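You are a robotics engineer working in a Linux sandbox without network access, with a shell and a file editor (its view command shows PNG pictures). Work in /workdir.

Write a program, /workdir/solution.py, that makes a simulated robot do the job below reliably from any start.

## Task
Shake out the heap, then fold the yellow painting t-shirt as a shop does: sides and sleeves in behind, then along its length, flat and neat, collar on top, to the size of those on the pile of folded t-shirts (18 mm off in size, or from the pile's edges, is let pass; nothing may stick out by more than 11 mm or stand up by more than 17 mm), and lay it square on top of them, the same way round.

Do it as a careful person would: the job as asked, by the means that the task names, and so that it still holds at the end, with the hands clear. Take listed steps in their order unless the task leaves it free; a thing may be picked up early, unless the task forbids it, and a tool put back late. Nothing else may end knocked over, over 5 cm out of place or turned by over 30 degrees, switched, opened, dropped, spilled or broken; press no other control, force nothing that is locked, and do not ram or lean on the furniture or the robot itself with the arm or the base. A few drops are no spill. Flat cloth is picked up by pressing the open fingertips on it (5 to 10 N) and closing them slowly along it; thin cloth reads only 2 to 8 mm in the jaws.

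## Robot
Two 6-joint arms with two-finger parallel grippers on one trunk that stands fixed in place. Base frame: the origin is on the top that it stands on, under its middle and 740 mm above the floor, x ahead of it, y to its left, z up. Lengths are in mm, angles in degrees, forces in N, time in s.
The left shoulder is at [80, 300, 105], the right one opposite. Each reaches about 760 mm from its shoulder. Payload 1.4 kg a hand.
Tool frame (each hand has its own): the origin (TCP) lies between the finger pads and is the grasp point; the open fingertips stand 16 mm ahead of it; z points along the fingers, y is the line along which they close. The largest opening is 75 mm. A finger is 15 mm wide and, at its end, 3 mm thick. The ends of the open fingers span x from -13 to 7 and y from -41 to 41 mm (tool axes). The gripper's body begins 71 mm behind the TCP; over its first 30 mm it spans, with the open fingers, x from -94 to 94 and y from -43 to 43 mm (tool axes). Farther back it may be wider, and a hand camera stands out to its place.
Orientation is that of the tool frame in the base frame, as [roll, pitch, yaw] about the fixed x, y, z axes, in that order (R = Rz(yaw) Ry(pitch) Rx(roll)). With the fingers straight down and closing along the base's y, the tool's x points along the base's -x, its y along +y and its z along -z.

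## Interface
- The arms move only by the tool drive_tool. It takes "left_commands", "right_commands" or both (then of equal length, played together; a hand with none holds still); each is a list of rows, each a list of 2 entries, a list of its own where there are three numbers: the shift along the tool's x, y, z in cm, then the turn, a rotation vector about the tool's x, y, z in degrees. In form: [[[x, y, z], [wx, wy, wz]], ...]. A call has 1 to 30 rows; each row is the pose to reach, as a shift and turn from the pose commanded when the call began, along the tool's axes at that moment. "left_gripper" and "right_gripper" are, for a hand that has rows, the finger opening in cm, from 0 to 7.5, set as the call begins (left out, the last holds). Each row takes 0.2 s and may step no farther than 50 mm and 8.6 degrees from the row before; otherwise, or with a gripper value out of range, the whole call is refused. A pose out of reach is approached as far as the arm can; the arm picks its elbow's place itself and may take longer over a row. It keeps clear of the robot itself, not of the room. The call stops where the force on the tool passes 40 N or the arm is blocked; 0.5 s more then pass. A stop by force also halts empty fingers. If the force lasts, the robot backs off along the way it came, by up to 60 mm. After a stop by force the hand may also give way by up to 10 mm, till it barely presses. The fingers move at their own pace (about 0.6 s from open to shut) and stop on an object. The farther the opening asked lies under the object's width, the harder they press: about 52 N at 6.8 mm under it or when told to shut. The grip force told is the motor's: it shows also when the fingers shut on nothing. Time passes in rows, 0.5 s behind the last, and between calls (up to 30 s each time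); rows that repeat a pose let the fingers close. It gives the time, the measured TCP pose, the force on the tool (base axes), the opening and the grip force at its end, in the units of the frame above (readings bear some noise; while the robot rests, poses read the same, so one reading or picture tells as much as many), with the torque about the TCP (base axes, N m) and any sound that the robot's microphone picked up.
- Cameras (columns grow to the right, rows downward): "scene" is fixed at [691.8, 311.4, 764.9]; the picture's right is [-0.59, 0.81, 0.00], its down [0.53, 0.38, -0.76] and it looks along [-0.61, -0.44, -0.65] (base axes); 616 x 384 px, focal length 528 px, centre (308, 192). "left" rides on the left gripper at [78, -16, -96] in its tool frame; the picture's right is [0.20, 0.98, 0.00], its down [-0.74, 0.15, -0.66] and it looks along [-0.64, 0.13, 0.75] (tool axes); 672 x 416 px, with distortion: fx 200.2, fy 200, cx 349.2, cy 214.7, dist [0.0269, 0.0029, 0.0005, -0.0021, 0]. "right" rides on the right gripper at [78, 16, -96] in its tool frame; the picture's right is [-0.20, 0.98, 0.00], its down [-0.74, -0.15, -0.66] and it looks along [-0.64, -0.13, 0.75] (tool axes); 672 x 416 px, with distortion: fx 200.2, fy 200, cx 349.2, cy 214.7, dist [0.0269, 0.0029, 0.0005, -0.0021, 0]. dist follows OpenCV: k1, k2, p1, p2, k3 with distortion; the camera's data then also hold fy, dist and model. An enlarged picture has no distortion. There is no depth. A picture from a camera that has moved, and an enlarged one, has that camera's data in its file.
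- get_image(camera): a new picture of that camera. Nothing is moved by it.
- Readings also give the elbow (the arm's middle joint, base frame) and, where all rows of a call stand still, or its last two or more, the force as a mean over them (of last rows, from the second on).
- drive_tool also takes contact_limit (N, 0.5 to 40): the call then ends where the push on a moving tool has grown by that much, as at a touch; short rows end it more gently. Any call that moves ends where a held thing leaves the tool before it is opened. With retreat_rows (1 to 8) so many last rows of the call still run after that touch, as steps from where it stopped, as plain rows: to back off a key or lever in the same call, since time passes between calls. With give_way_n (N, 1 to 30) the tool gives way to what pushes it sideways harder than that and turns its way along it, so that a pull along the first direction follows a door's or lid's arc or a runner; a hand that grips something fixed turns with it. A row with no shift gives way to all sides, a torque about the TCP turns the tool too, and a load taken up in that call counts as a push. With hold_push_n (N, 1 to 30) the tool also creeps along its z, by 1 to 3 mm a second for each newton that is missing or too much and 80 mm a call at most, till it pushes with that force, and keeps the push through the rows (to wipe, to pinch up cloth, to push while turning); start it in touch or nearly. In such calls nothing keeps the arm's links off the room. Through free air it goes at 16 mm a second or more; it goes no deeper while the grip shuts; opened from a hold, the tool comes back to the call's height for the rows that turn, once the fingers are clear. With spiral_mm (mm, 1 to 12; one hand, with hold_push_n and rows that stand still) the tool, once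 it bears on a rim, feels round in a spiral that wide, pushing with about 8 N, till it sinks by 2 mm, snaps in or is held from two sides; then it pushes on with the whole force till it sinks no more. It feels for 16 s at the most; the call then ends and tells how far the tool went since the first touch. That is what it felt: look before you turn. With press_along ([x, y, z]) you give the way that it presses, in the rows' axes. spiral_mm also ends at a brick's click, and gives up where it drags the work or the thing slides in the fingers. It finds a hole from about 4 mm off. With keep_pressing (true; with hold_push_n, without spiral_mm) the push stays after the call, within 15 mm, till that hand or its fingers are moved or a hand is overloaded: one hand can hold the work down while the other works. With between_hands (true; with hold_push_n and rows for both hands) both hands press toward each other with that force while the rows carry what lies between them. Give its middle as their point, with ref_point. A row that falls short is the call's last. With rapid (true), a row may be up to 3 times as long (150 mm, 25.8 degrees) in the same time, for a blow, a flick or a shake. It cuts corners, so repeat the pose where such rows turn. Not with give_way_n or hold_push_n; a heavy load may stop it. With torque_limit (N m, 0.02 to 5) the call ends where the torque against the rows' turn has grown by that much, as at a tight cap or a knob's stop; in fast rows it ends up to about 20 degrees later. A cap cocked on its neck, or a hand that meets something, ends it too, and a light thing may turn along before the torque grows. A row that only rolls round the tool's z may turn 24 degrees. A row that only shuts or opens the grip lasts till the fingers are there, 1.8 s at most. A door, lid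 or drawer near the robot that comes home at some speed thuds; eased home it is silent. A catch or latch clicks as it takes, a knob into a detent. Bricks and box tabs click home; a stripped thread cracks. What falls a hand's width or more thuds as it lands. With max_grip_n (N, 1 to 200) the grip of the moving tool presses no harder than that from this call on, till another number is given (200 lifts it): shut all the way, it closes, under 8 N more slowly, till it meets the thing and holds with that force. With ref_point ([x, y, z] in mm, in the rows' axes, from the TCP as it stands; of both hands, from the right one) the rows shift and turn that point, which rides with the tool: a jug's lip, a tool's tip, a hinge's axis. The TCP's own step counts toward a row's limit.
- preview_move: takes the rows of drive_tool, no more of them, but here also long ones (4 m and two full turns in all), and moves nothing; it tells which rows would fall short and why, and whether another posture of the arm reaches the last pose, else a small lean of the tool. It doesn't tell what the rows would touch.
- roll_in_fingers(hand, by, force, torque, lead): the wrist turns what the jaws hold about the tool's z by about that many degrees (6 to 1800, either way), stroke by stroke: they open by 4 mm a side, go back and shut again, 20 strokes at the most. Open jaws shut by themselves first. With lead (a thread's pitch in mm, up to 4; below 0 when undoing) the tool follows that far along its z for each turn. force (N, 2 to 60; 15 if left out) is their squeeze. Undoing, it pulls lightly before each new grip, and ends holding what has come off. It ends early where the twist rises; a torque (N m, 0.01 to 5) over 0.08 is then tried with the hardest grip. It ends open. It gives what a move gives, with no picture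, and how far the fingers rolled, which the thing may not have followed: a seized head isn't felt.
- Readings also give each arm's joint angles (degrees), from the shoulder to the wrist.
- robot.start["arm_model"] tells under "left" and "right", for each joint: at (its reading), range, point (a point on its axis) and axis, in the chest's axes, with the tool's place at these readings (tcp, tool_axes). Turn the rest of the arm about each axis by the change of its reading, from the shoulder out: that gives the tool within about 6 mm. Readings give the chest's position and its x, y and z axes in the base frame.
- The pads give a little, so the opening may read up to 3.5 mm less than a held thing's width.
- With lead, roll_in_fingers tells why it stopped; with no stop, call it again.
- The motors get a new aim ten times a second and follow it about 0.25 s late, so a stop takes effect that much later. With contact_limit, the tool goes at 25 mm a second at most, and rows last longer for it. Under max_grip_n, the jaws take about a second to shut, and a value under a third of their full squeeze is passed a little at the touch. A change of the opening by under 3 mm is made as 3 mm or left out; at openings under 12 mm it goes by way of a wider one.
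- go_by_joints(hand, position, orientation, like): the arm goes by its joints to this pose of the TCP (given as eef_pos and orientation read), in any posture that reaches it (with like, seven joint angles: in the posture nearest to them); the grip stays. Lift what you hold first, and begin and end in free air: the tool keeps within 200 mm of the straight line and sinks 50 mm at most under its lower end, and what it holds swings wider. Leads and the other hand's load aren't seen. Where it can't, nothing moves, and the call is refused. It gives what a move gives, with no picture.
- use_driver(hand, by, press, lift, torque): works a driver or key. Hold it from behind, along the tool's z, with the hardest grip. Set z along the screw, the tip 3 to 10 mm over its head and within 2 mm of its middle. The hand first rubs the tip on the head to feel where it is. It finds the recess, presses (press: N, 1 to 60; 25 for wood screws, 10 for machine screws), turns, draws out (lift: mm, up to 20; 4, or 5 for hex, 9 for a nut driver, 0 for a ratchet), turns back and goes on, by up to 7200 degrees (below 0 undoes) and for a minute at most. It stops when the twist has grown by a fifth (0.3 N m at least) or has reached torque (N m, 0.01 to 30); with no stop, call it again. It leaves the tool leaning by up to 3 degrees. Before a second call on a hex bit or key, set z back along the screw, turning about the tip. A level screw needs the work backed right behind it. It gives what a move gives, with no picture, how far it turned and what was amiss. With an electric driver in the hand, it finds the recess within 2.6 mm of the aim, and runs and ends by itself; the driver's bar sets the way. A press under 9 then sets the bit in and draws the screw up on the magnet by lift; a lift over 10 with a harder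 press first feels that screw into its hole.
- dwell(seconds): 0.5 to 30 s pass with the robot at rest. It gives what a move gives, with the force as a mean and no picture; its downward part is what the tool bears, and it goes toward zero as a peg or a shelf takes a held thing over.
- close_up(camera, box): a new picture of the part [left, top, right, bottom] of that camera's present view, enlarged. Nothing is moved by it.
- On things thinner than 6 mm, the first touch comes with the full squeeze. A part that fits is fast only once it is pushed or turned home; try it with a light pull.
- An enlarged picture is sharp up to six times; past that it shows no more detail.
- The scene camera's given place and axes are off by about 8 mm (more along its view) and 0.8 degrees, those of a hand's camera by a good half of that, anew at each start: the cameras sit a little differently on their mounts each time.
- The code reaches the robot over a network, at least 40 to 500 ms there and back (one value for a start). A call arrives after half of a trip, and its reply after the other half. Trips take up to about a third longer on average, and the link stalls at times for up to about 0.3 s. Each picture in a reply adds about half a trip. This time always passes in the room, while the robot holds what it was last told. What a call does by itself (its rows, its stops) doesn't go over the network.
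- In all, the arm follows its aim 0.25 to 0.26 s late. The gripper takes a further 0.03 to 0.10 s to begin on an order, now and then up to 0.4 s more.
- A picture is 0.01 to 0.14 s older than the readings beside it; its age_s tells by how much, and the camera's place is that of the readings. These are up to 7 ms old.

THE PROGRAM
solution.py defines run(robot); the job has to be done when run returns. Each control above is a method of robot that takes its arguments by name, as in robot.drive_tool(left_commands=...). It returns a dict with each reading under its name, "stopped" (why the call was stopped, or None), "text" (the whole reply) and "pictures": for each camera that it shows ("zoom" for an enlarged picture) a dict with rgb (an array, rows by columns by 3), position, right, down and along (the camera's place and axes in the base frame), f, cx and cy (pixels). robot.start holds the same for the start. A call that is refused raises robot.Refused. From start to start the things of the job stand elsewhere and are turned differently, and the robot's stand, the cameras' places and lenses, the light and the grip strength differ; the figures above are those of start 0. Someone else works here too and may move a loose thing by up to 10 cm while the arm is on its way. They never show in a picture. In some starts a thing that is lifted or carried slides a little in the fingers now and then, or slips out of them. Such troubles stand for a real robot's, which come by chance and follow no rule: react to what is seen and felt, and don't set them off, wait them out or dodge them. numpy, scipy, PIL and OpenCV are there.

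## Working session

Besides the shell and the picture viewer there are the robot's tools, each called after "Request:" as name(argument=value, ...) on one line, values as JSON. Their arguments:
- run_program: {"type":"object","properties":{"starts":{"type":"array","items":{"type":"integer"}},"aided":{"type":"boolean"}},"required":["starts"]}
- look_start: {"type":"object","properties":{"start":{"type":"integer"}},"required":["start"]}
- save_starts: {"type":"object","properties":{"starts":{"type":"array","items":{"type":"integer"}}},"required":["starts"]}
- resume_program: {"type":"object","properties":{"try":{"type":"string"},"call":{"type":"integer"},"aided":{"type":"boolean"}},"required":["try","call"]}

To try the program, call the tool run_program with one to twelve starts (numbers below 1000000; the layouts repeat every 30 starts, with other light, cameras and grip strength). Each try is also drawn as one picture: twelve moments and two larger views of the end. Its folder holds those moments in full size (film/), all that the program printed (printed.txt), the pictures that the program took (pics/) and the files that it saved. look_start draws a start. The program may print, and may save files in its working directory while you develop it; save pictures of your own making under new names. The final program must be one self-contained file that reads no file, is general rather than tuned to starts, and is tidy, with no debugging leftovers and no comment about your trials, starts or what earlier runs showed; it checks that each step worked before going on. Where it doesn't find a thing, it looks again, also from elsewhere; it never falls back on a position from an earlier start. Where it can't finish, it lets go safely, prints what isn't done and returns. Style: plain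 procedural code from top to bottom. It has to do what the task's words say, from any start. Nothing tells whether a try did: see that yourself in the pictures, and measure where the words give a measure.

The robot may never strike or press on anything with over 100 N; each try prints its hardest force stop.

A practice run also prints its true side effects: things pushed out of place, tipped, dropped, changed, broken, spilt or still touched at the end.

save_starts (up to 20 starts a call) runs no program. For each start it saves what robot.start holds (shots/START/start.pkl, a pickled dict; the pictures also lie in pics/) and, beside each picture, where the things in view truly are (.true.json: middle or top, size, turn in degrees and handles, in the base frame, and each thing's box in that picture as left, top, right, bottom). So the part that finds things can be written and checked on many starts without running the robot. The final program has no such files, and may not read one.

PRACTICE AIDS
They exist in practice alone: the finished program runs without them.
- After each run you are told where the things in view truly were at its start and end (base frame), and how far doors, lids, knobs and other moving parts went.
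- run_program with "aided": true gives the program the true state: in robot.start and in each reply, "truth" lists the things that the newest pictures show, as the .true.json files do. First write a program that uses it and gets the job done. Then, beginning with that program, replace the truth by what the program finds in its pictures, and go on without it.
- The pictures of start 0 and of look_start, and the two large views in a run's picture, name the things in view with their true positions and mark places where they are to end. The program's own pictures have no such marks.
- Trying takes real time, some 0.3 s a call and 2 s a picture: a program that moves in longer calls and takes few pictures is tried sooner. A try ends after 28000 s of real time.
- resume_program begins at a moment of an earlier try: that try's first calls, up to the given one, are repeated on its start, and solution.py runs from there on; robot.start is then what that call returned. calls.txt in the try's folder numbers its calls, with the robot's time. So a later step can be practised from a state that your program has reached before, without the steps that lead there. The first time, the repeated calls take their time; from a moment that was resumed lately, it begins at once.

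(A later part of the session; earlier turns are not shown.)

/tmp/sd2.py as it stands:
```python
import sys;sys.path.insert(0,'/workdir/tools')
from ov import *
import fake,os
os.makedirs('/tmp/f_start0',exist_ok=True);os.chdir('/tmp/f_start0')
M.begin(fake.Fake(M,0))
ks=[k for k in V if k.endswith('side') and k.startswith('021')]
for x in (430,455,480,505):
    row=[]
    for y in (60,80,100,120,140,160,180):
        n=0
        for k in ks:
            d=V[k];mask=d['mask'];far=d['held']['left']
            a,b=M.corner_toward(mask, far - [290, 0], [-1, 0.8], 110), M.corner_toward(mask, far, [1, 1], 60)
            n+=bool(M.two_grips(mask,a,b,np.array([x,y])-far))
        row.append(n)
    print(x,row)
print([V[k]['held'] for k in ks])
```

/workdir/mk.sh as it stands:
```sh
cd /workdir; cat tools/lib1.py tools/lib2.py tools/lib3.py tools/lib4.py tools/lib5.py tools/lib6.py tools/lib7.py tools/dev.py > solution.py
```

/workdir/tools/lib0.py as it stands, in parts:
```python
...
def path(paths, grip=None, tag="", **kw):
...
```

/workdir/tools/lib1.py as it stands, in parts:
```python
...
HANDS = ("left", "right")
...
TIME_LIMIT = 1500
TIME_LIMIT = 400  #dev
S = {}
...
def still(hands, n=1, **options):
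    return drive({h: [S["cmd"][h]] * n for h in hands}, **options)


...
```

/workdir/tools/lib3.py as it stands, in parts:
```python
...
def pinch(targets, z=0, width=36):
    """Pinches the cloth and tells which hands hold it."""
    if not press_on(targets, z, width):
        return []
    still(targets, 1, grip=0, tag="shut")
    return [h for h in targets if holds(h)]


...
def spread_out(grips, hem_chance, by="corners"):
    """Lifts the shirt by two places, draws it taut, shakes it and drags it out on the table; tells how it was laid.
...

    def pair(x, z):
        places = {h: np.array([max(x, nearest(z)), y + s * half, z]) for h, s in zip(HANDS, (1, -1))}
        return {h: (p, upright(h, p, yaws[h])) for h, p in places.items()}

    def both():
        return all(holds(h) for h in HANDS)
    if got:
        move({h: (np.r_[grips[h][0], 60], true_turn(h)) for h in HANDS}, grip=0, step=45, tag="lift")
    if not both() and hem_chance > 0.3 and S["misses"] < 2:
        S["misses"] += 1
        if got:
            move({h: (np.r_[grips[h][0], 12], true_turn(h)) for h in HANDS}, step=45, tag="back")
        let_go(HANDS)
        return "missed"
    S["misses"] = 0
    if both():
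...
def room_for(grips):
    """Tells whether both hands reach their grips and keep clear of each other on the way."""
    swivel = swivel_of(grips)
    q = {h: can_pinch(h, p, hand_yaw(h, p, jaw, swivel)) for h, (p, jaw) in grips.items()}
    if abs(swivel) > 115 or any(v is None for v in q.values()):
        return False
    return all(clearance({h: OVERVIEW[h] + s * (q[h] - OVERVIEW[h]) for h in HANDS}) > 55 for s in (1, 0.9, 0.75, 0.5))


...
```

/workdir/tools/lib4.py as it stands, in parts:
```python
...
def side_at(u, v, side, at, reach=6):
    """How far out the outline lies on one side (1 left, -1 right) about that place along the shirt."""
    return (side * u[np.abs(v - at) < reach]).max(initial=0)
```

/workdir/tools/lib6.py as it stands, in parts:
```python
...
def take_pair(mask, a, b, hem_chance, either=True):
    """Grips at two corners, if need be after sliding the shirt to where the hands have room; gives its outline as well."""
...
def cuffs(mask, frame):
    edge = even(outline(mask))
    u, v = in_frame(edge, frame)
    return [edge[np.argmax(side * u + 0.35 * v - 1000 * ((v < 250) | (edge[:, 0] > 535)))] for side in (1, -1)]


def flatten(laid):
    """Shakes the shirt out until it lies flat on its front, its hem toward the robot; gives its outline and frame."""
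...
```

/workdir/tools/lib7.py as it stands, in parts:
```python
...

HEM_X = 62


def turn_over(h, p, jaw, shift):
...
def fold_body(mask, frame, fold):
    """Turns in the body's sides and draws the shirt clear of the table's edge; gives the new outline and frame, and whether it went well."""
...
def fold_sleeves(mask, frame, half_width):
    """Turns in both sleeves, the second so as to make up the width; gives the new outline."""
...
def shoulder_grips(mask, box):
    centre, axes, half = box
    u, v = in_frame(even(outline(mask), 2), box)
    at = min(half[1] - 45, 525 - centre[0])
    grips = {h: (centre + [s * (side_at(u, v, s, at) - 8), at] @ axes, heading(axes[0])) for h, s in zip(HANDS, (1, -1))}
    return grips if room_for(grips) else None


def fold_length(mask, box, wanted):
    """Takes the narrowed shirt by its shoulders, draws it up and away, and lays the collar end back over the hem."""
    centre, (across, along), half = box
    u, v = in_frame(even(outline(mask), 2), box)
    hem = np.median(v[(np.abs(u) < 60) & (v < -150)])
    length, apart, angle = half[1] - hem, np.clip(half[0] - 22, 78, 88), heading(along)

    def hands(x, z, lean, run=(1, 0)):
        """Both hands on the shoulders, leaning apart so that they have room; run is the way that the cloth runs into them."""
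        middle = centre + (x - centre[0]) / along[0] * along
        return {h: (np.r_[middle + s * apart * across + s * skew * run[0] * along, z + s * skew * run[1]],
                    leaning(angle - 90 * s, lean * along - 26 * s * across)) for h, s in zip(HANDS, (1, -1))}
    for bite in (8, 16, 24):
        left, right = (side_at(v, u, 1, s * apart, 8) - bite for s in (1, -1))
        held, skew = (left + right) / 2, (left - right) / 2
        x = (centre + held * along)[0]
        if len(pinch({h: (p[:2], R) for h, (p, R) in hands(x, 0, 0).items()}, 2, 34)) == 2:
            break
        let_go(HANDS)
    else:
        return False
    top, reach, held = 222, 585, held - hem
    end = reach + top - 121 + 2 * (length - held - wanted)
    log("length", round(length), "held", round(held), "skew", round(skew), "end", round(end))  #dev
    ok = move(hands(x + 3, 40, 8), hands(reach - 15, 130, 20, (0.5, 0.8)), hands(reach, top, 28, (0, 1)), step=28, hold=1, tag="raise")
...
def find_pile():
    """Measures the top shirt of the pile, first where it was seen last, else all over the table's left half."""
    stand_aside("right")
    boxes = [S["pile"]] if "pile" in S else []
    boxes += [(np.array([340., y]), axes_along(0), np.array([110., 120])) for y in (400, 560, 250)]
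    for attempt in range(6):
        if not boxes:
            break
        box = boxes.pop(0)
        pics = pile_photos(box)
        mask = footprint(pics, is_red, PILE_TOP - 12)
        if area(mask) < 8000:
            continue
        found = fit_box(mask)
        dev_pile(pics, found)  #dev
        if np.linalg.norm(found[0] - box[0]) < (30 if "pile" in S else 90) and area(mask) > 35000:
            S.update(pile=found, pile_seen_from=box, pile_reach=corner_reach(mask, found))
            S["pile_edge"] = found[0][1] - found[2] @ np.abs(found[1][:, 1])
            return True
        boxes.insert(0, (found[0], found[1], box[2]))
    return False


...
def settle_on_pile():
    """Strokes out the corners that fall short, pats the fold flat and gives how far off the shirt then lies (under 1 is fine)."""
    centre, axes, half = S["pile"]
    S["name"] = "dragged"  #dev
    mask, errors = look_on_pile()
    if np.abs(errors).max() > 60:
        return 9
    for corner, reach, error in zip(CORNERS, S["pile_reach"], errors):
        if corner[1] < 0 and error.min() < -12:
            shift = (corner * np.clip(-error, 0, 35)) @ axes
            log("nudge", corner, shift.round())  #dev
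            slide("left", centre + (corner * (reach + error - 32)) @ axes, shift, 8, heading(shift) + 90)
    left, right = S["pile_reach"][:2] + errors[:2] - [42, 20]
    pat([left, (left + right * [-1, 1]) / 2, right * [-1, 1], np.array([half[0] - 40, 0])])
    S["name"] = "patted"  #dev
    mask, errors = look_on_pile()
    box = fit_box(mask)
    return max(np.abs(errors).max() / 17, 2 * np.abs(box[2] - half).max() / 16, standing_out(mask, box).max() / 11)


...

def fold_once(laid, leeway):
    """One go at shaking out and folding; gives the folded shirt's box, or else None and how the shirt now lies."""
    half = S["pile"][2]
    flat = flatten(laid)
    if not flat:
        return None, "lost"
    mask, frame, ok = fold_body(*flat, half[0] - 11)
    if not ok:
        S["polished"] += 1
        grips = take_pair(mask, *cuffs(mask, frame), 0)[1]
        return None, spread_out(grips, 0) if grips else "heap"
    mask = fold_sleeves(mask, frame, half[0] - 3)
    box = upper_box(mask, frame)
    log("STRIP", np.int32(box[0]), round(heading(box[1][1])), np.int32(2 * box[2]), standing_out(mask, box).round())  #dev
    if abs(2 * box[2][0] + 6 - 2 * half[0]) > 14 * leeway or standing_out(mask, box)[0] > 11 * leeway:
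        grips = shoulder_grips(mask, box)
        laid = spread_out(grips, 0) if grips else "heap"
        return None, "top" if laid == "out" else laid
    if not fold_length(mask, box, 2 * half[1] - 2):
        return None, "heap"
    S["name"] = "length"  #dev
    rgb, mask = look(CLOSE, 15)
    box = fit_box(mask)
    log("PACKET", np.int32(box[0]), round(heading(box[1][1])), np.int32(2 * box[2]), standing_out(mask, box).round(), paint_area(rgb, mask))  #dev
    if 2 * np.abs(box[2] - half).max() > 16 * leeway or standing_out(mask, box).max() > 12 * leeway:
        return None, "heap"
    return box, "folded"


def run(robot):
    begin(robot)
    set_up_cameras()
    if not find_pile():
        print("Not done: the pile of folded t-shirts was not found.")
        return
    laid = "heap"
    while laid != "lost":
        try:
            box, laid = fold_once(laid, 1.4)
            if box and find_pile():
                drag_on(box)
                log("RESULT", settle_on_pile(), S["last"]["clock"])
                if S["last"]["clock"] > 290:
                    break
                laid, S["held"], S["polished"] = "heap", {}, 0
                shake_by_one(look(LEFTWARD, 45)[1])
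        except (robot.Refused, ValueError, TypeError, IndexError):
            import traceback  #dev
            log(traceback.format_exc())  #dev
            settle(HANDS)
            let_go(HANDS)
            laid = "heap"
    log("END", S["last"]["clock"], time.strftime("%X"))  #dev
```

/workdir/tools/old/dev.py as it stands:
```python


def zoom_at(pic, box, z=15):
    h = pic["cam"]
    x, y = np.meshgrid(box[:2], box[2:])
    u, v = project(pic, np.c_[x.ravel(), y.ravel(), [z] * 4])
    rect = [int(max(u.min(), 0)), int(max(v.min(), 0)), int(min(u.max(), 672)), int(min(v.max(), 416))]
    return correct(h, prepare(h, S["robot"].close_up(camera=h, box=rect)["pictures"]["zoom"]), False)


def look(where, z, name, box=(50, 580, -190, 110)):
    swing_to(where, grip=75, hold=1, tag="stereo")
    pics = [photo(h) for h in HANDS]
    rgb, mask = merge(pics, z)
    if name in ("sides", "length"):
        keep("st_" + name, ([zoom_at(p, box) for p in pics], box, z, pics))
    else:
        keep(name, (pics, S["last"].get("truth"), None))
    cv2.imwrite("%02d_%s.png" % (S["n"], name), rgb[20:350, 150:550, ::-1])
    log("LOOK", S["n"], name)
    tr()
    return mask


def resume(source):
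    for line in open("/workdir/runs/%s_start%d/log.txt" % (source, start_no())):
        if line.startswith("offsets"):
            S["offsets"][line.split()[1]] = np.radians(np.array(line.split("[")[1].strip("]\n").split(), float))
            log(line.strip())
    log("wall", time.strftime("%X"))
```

```bash
cd /workdir; cat > /tmp/sub.py <<'E'
def sub(p,pairs):
    s=open(p).read()
    for a,b in pairs:
        assert s.count(a)==1,(p,a,s.count(a))
        s=s.replace(a,b)
    open(p,'w').write(s)
E
python3 - <<'E'
import sys;sys.path.insert(0,'/tmp')
from sub import sub
sub('tools/lib1.py',[('TIME_LIMIT = 400  #dev','TIME_LIMIT = 320  #dev')])
sub('tools/lib3.py',[('still(targets, 1, grip=0, tag="shut")','still(targets, 1, grip=0, max_grip_n=45, tag="shut")'),
('for h in HANDS}, grip=0, step=45, tag="lift")','for h in HANDS}, step=45, tag="lift")')])
sub('tools/lib7.py',[
('np.clip(half[0] - 22, 78, 88)','np.clip(half[0] - 17, 78, 92)'),
('''    for bite in (8, 16, 24):
        left, right = (side_at(v, u, 1, s * apart, 8) - bite for s in (1, -1))
''','''    for bite in (10, 18, 26):
        left, right = (max(side_at(v, u, 1, s * (half[0] - 12), 5), side_at(v, u, 1, s * (apart - 10), 5) - 16) - bite for s in (1, -1))
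'''),
('hands(x, 0, 0).items()}, 2, 34))','hands(x, 0, 0).items()}, 2, 40))'),
('(30 if "pile" in S else 90)','30'),
('''    half = S["pile"][2]
    flat = flatten(laid)''','''    half = S["pile"][2] + FULLER
    flat = flatten(laid)'''),
('fold_body(*flat, half[0] - 11)','fold_body(*flat, half[0] - 7)'),
('fold_sleeves(mask, frame, half[0] - 3)','fold_sleeves(mask, frame, half[0] - 4)'),
('abs(2 * box[2][0] + 6 - 2 * half[0])','abs(2 * box[2][0] + 8 - 2 * half[0])'),
('fold_length(mask, box, 2 * half[1] - 2)','fold_length(mask, box, 2 * half[1] - 6)'),
('HEM_X = 62\n','HEM_X = 62\nFULLER = 3.5  # the lower layers of a folded shirt reach this much past the outline of its top\n'),
('2 * np.abs(box[2] - half).max() / 16, standing_out','2 * np.abs(box[2] - half - FULLER).max() / 16, standing_out'),
('''        grips = take_pair(mask, *cuffs(mask, frame), 0)[1]
        return None, spread_out(grips, 0) if grips else "heap"
''','''        return None, lay_anew(take_pair(mask, *cuffs(mask, frame), 0)[1])
'''),
('''        grips = shoulder_grips(mask, box)
        laid = spread_out(grips, 0) if grips else "heap"
        return None, "top" if laid == "out" else laid
''','''        return None, lay_anew(shoulder_grips(mask, box))
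'''),
('''def fold_once(laid, leeway):''','''def lay_anew(grips):
    """Shakes the folds out again by grips on the shirt's top, and tells how it then lies."""
    laid = spread_out(grips, 0, "top") if grips else "heap"
    return "top" if laid == "out" else laid


def fold_once(laid, leeway):'''),
('fold_once(laid, 1.4)','fold_once(laid, 2.5)'),
('S["last"]["clock"] > 290','S["last"]["clock"] > 260'),
])
E
sh mk.sh;  python3 tools/dry.py 32 '021_start32/0[1-5]*.pkl' 2>&1 | tail; grep -n "grips\|shift\|half\|RESULT\|END\|Trace\|Error\|##\|PILE\|STRIP\|length\|flaws" /tmp/f_start32/log.txt | cut -c1-150 | head -70
```

```text
32 clock 368.3999999999997 [346.0, 387.0] -4.0
9:PILE [346. 387.] -4.1 [216.2 245.6] true ([346.0, 387.0, 31.0], -4.0)
11:## picture 021_start32/01_heap
24:## picture 021_start32/02_one
27:grips 0.0 {'left': ([330, 164], -83), 'right': ([336, -166], 72)}
35:half 208 out 0
43:## picture 021_start32/03_out
46:grips 0.73 {'left': ([229, 221], -8), 'right': ([184, -43], -8)}
56:half 208 out 0
64:## picture 021_start32/04_in
68:grips 0 {'left': ([127, 102], -49), 'right': ([475, 89], 133)}
75:half 188 out -83
83:## picture 021_start32/05_side
86:shift [392.  96.] [ 0. 65.]
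93:## picture 021_start29/01_heap
106:## picture 021_start29/02_one
109:grips 0.0 {'left': ([306, 166], -59), 'right': ([320, -166], 53)}
117:half 209 out 0
125:## picture 021_start29/03_out
128:shift [ 300. -146.] [-82. 106.]
135:## picture 021_start29/04_out
138:grips 0.0 {'left': ([486, 129], -173), 'right': ([281, -151], 68)}
145:half 188 out 0
153:## picture 021_start29/05_in
157:flaws [164 167 172 173] [70 84] x0 123 457 0.2 3 [ 0.8 -0.4  0.3 -0.6  0.2  0.3]
180:## picture 021_start29/06_body
193:## picture 021_start29/06_body
205:## picture 021_start29/06_body
218:## picture 021_start29/07_st_sides
222:STRIP [417 -32] 1 [210 263] [ 11. 204.]
226:length 464 held 437 skew -2 end 246
232:## picture 021_start29/09_st_length
233:VIEW 16 length area 0.28 t 313.3999999999997
239:PILE [346. 387.] -4.2 [216.2 245.4] true ([346.0, 387.0, 31.0], -4.0)
248:ONPILE dragged [[-7, -15], [-8, -15], [-7, -16], [-7, -16]] size [200 212] off [0 0] 0.2 out [0. 7.]
272:ONPILE patted [[-7, -15], [-8, -15], [-7, -16], [-7, -16]] size [200 212] off [0 0] 0.2 out [0. 7.]
275:RESULT 2.486718925434971 368.3999999999997
276:END 368.3999999999997 16:09:37
```

```bash
cd /workdir; sed -i 's/for h in HANDS}) > 55 for s in/for h in HANDS}) > 62 for s in/' tools/lib3.py; sh mk.sh; python3 /tmp/sd2.py | head -4
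```

```text
430 [2, 2, 4, 5, 5, 5, 5]
455 [2, 2, 3, 5, 5, 4, 3]
480 [2, 2, 3, 5, 4, 3, 2]
505 [2, 2, 3, 3, 3, 2, 1]
```

Request:
run_program(starts=[47,48,49,50,51,53,54,55,56,57,58,59], aided=true)

```text
start 47: the program ran to its end; ended at 329 s after 185 calls; force stops 0; side effects: none; picture: runs/025_start47/film.png
truly, at the start (base frame, mm): yellow painting t-shirt middle [225.0, 79.0, 35.0], its own corners (two of the hem, then the upper outer ends) [[220.0, -2.0, 2.0], [202.0, 74.0, 1.0], [323.0, 96.0, 1.0], [152.0, 18.0, 3.0]], the middle of its top edge [278.0, 170.0, 2.0], 17% lying open; folded red t-shirt middle [357.0, 429.0, 31.0], turned 94.0 degrees; folded blue t-shirt middle [345.0, 421.0, 10.0], turned 92.0 degrees
truly, at the end (base frame, mm): yellow painting t-shirt middle [392.0, -14.0, 2.0], its own corners (two of the hem, then the upper outer ends) [[136.0, 151.0, 2.0], [156.0, -196.0, 2.0], [533.0, -218.0, 6.0], [536.0, 193.0, 5.0]], the middle of its top edge [573.0, -12.0, -55.0], 87% lying open; folded blue t-shirt middle [345.0, 421.0, 10.0], turned 92.0 degrees; folded red t-shirt middle [357.0, 429.0, 31.0], turned 94.0 degrees

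start 48: the program ran to its end; ended at 343 s after 172 calls; force stops 0; side effects: none; picture: runs/025_start48/film.png
truly, at the start (base frame, mm): yellow painting t-shirt middle [245.0, 61.0, 35.0], its own corners (two of the hem, then the upper outer ends) [[250.0, 142.0, 2.0], [268.0, 66.0, 1.0], [147.0, 44.0, 1.0], [318.0, 122.0, 3.0]], the middle of its top edge [192.0, -30.0, 2.0], 17% lying open; folded red t-shirt middle [343.0, 411.0, 31.0], turned 83.0 degrees; folded blue t-shirt middle [334.0, 415.0, 10.0], turned 80.0 degrees
truly, at the end (base frame, mm): yellow painting t-shirt middle [411.0, 2.0, 7.0], its own corners (two of the hem, then the upper outer ends) [[198.0, -148.0, 2.0], [195.0, 160.0, 9.0], [493.0, 245.0, 9.0], [529.0, -186.0, 19.0]], the middle of its top edge [577.0, 4.0, -26.0], 75% lying open; folded red t-shirt middle [343.0, 411.0, 31.0], turned 83.0 degrees; folded blue t-shirt middle [334.0, 415.0, 10.0], turned 80.0 degrees

start 49: the program ran to its end; ended at 334 s after 213 calls; force stops 0; side effects: none; picture: runs/025_start49/film.png
truly, at the start (base frame, mm): yellow painting t-shirt middle [245.0, 61.0, 35.0], its own corners (two of the hem, then the upper outer ends) [[250.0, 142.0, 2.0], [268.0, 66.0, 1.0], [147.0, 44.0, 1.0], [318.0, 122.0, 3.0]], the middle of its top edge [192.0, -30.0, 2.0], 17% lying open; folded red t-shirt middle [339.0, 429.0, 31.0], turned 84.0 degrees; folded blue t-shirt middle [329.0, 431.0, 10.0], turned 82.0 degrees
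truly, at the end (base frame, mm): yellow painting t-shirt middle [424.0, 17.0, 8.0], its own corners (two of the hem, then the upper outer ends) [[227.0, -171.0, 4.0], [222.0, 163.0, 9.0], [492.0, 267.0, 16.0], [511.0, -232.0, 1.0]], the middle of its top edge [499.0, 42.0, 2.0], 67% lying open; folded red t-shirt middle [339.0, 429.0, 31.0], turned 84.0 degrees; folded blue t-shirt middle [329.0, 431.0, 10.0], turned 82.0 degrees

start 50: the program ran to its end; ended at 417 s after 233 calls; force stops 0; side effects: none; picture: runs/025_start50/film.png
truly, at the start (base frame, mm): yellow painting t-shirt middle [245.0, 61.0, 35.0], its own corners (two of the hem, then the upper outer ends) [[250.0, 142.0, 2.0], [268.0, 66.0, 1.0], [147.0, 44.0, 1.0], [318.0, 122.0, 3.0]], the middle of its top edge [192.0, -30.0, 2.0], 17% lying open; folded red t-shirt middle [378.0, 331.0, 31.0], turned 86.0 degrees; folded blue t-shirt middle [368.0, 331.0, 10.0], turned 84.0 degrees
truly, at the end (base frame, mm): yellow painting t-shirt middle [405.0, 301.0, 47.0], its own corners (two of the hem, then the upper outer ends) [[350.0, 161.0, 9.0], [309.0, 227.0, 59.0], [407.0, 419.0, 50.0], [435.0, 218.0, 34.0]], the middle of its top edge [281.0, 328.0, 43.0], 31% lying open; folded red t-shirt middle [377.0, 331.0, 31.0], turned 86.0 degrees

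start 51: the program ran to its end; ended at 353 s after 230 calls; force stops 0; side effects: none; picture: runs/025_start51/film.png
truly, at the start (base frame, mm): yellow painting t-shirt middle [225.0, 79.0, 35.0], its own corners (two of the hem, then the upper outer ends) [[220.0, -2.0, 2.0], [202.0, 74.0, 1.0], [323.0, 96.0, 1.0], [152.0, 18.0, 3.0]], the middle of its top edge [278.0, 170.0, 2.0], 17% lying open; folded red t-shirt middle [379.0, 379.0, 31.0], turned 79.0 degrees; folded blue t-shirt middle [370.0, 383.0, 10.0], turned 76.0 degrees
truly, at the end (base frame, mm): yellow painting t-shirt middle [390.0, 381.0, 53.0], its own corners (two of the hem, then the upper outer ends) [[301.0, 342.0, 48.0], [312.0, 440.0, 56.0], [375.0, 456.0, 53.0], [351.0, 300.0, 47.0]], the middle of its top edge [272.0, 409.0, 43.0], 30% lying open; folded red t-shirt middle [383.0, 402.0, 31.0], turned 79.0 degrees

start 53: the program ran to its end; ended at 346 s after 181 calls; force stops 0; side effects: none; picture: runs/025_start53/film.png
truly, at the start (base frame, mm): yellow painting t-shirt middle [225.0, 79.0, 35.0], its own corners (two of the hem, then the upper outer ends) [[220.0, -2.0, 2.0], [202.0, 74.0, 1.0], [323.0, 96.0, 1.0], [152.0, 18.0, 3.0]], the middle of its top edge [278.0, 170.0, 2.0], 17% lying open; folded red t-shirt middle [359.0, 364.0, 31.0], turned 111.0 degrees; folded blue t-shirt middle [350.0, 353.0, 10.0], turned 108.0 degrees
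truly, at the end (base frame, mm): yellow painting t-shirt middle [418.0, -39.0, 7.0], its own corners (two of the hem, then the upper outer ends) [[227.0, -229.0, 2.0], [254.0, 94.0, 2.0], [509.0, 177.0, 9.0], [526.0, -262.0, 17.0]], the middle of its top edge [573.0, -16.0, -32.0], 70% lying open; folded red t-shirt middle [359.0, 364.0, 31.0], turned 111.0 degrees; folded blue t-shirt middle [350.0, 353.0, 10.0], turned 108.0 degrees

start 54: the program ran to its end; ended at 376 s after 244 calls; force stops 0; side effects: none; picture: runs/025_start54/film.png
truly, at the start (base frame, mm): yellow painting t-shirt middle [245.0, 61.0, 35.0], its own corners (two of the hem, then the upper outer ends) [[250.0, 142.0, 2.0], [268.0, 66.0, 1.0], [147.0, 44.0, 1.0], [318.0, 122.0, 3.0]], the middle of its top edge [192.0, -30.0, 2.0], 17% lying open; folded red t-shirt middle [375.0, 373.0, 31.0], turned 90.0 degrees; folded blue t-shirt middle [366.0, 370.0, 10.0], turned 87.0 degrees
truly, at the end (base frame, mm): yellow painting t-shirt middle [418.0, -12.0, 7.0], its own corners (two of the hem, then the upper outer ends) [[231.0, -209.0, 3.0], [218.0, 120.0, 2.0], [512.0, 223.0, 12.0], [508.0, -264.0, 11.0]], the middle of its top edge [570.0, 2.0, -7.0], 71% lying open; folded red t-shirt middle [375.0, 373.0, 31.0], turned 90.0 degrees; folded blue t-shirt middle [366.0, 370.0, 10.0], turned 87.0 degrees

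start 55: the program ran to its end; ended at 340 s after 213 calls; force stops 0; side effects: none; picture: runs/025_start55/film.png
truly, at the start (base frame, mm): yellow painting t-shirt middle [225.0, 79.0, 35.0], its own corners (two of the hem, then the upper outer ends) [[220.0, -2.0, 2.0], [202.0, 74.0, 1.0], [323.0, 96.0, 1.0], [152.0, 18.0, 3.0]], the middle of its top edge [278.0, 170.0, 2.0], 17% lying open; folded red t-shirt middle [333.0, 325.0, 31.0], turned 74.0 degrees; folded blue t-shirt middle [323.0, 325.0, 10.0], turned 71.0 degrees
truly, at the end (base frame, mm): yellow painting t-shirt middle [416.0, -72.0, 0.0], its own corners (two of the hem, then the upper outer ends) [[169.0, -244.0, 2.0], [171.0, 96.0, 12.0], [569.0, 122.0, -6.0], [568.0, -248.0, 8.0]], the middle of its top edge [567.0, -79.0, -67.0], 82% lying open; folded blue t-shirt middle [323.0, 325.0, 10.0], turned 71.0 degrees; folded red t-shirt middle [333.0, 325.0, 31.0], turned 74.0 degrees

start 56: the program ran to its end; ended at 333 s after 211 calls; force stops 0; side effects: none; picture: runs/025_start56/film.png
truly, at the start (base frame, mm): yellow painting t-shirt middle [245.0, 61.0, 35.0], its own corners (two of the hem, then the upper outer ends) [[250.0, 142.0, 2.0], [268.0, 66.0, 1.0], [147.0, 44.0, 1.0], [318.0, 122.0, 3.0]], the middle of its top edge [192.0, -30.0, 2.0], 17% lying open; folded red t-shirt middle [390.0, 431.0, 31.0], turned 99.0 degrees; folded blue t-shirt middle [378.0, 419.0, 10.0], turned 96.0 degrees
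truly, at the end (base frame, mm): yellow painting t-shirt middle [363.0, -16.0, 4.0], its own corners (two of the hem, then the upper outer ends) [[119.0, -186.0, 4.0], [124.0, 164.0, 8.0], [488.0, 226.0, 11.0], [500.0, -220.0, 7.0]], the middle of its top edge [571.0, -26.0, -9.0], 91% lying open; folded blue t-shirt middle [378.0, 419.0, 10.0], turned 96.0 degrees; folded red t-shirt middle [390.0, 431.0, 31.0], turned 99.0 degrees

start 57: the program ran to its end; ended at 429 s after 232 calls; force stops 0; side effects: none; picture: runs/025_start57/film.png
truly, at the start (base frame, mm): yellow painting t-shirt middle [225.0, 79.0, 35.0], its own corners (two of the hem, then the upper outer ends) [[220.0, -2.0, 2.0], [202.0, 74.0, 1.0], [323.0, 96.0, 1.0], [152.0, 18.0, 3.0]], the middle of its top edge [278.0, 170.0, 2.0], 17% lying open; folded red t-shirt middle [368.0, 417.0, 31.0], turned 107.0 degrees; folded blue t-shirt middle [359.0, 404.0, 10.0], turned 104.0 degrees
truly, at the end (base frame, mm): yellow painting t-shirt middle [397.0, 442.0, 53.0], its own corners (two of the hem, then the upper outer ends) [[428.0, 330.0, 49.0], [320.0, 504.0, 43.0], [424.0, 552.0, 48.0], [403.0, 375.0, 58.0]], the middle of its top edge [282.0, 404.0, 45.0], 29% lying open; folded red t-shirt middle [365.0, 422.0, 31.0], turned 109.0 degrees

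start 58: the program ran to its end; ended at 423 s after 240 calls; force stops 0; side effects: none; picture: runs/025_start58/film.png
truly, at the start (base frame, mm): yellow painting t-shirt middle [225.0, 79.0, 35.0], its own corners (two of the hem, then the upper outer ends) [[220.0, -2.0, 2.0], [202.0, 74.0, 1.0], [323.0, 96.0, 1.0], [152.0, 18.0, 3.0]], the middle of its top edge [278.0, 170.0, 2.0], 17% lying open; folded red t-shirt middle [393.0, 401.0, 31.0], turned 96.0 degrees; folded blue t-shirt middle [381.0, 392.0, 10.0], turned 93.0 degrees
truly, at the end (base frame, mm): yellow painting t-shirt middle [408.0, 360.0, 45.0], its own corners (two of the hem, then the upper outer ends) [[361.0, 288.0, 24.0], [376.0, 468.0, 47.0], [369.0, 415.0, 53.0], [350.0, 290.0, 29.0]], the middle of its top edge [338.0, 374.0, 43.0], 27% lying open; folded red t-shirt middle [391.0, 408.0, 31.0], turned 95.0 degrees; folded blue t-shirt middle [379.0, 399.0, 10.0], turned 92.0 degrees

start 59: the program ran to its end; ended at 396 s after 253 calls; force stops 0; side effects: none; picture: runs/025_start59/film.png
truly, at the start (base frame, mm): yellow painting t-shirt middle [245.0, 61.0, 35.0], its own corners (two of the hem, then the upper outer ends) [[250.0, 142.0, 2.0], [268.0, 66.0, 1.0], [147.0, 44.0, 1.0], [318.0, 122.0, 3.0]], the middle of its top edge [192.0, -30.0, 2.0], 17% lying open; folded red t-shirt middle [334.0, 375.0, 31.0], turned 106.0 degrees; folded blue t-shirt middle [325.0, 362.0, 10.0], turned 104.0 degrees
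truly, at the end (base frame, mm): yellow painting t-shirt middle [362.0, 357.0, 52.0], its own corners (two of the hem, then the upper outer ends) [[306.0, 270.0, 52.0], [293.0, 313.0, 55.0], [284.0, 455.0, 43.0], [357.0, 286.0, 52.0]], the middle of its top edge [245.0, 354.0, 43.0], 28% lying open; folded red t-shirt middle [334.0, 375.0, 31.0], turned 107.0 degrees; folded blue t-shirt middle [324.0, 362.0, 10.0], turned 104.0 degrees
```

```bash
cd /workdir; ls; wc -l tools/lib*.py dev.py tools/dev.py 2>/dev/null; cat mk.sh; ls runs | tail -15
```

```text
mk.sh
pics
runs
shots
solution.py
start0
tools
view
  123 tools/lib0.py
  250 tools/lib1.py
  208 tools/lib2.py
  266 tools/lib3.py
   80 tools/lib4.py
  100 tools/lib5.py
  146 tools/lib6.py
  346 tools/lib7.py
   92 tools/dev.py
 1611 total
cd /workdir; cat tools/lib1.py tools/lib2.py tools/lib3.py tools/lib4.py tools/lib5.py tools/lib6.py tools/lib7.py tools/dev.py > solution.py
024_start6
024_start8
024_start9
025_start47
025_start48
025_start49
025_start50
025_start51
025_start53
025_start54
025_start55
025_start56
025_start57
025_start58
025_start59
```

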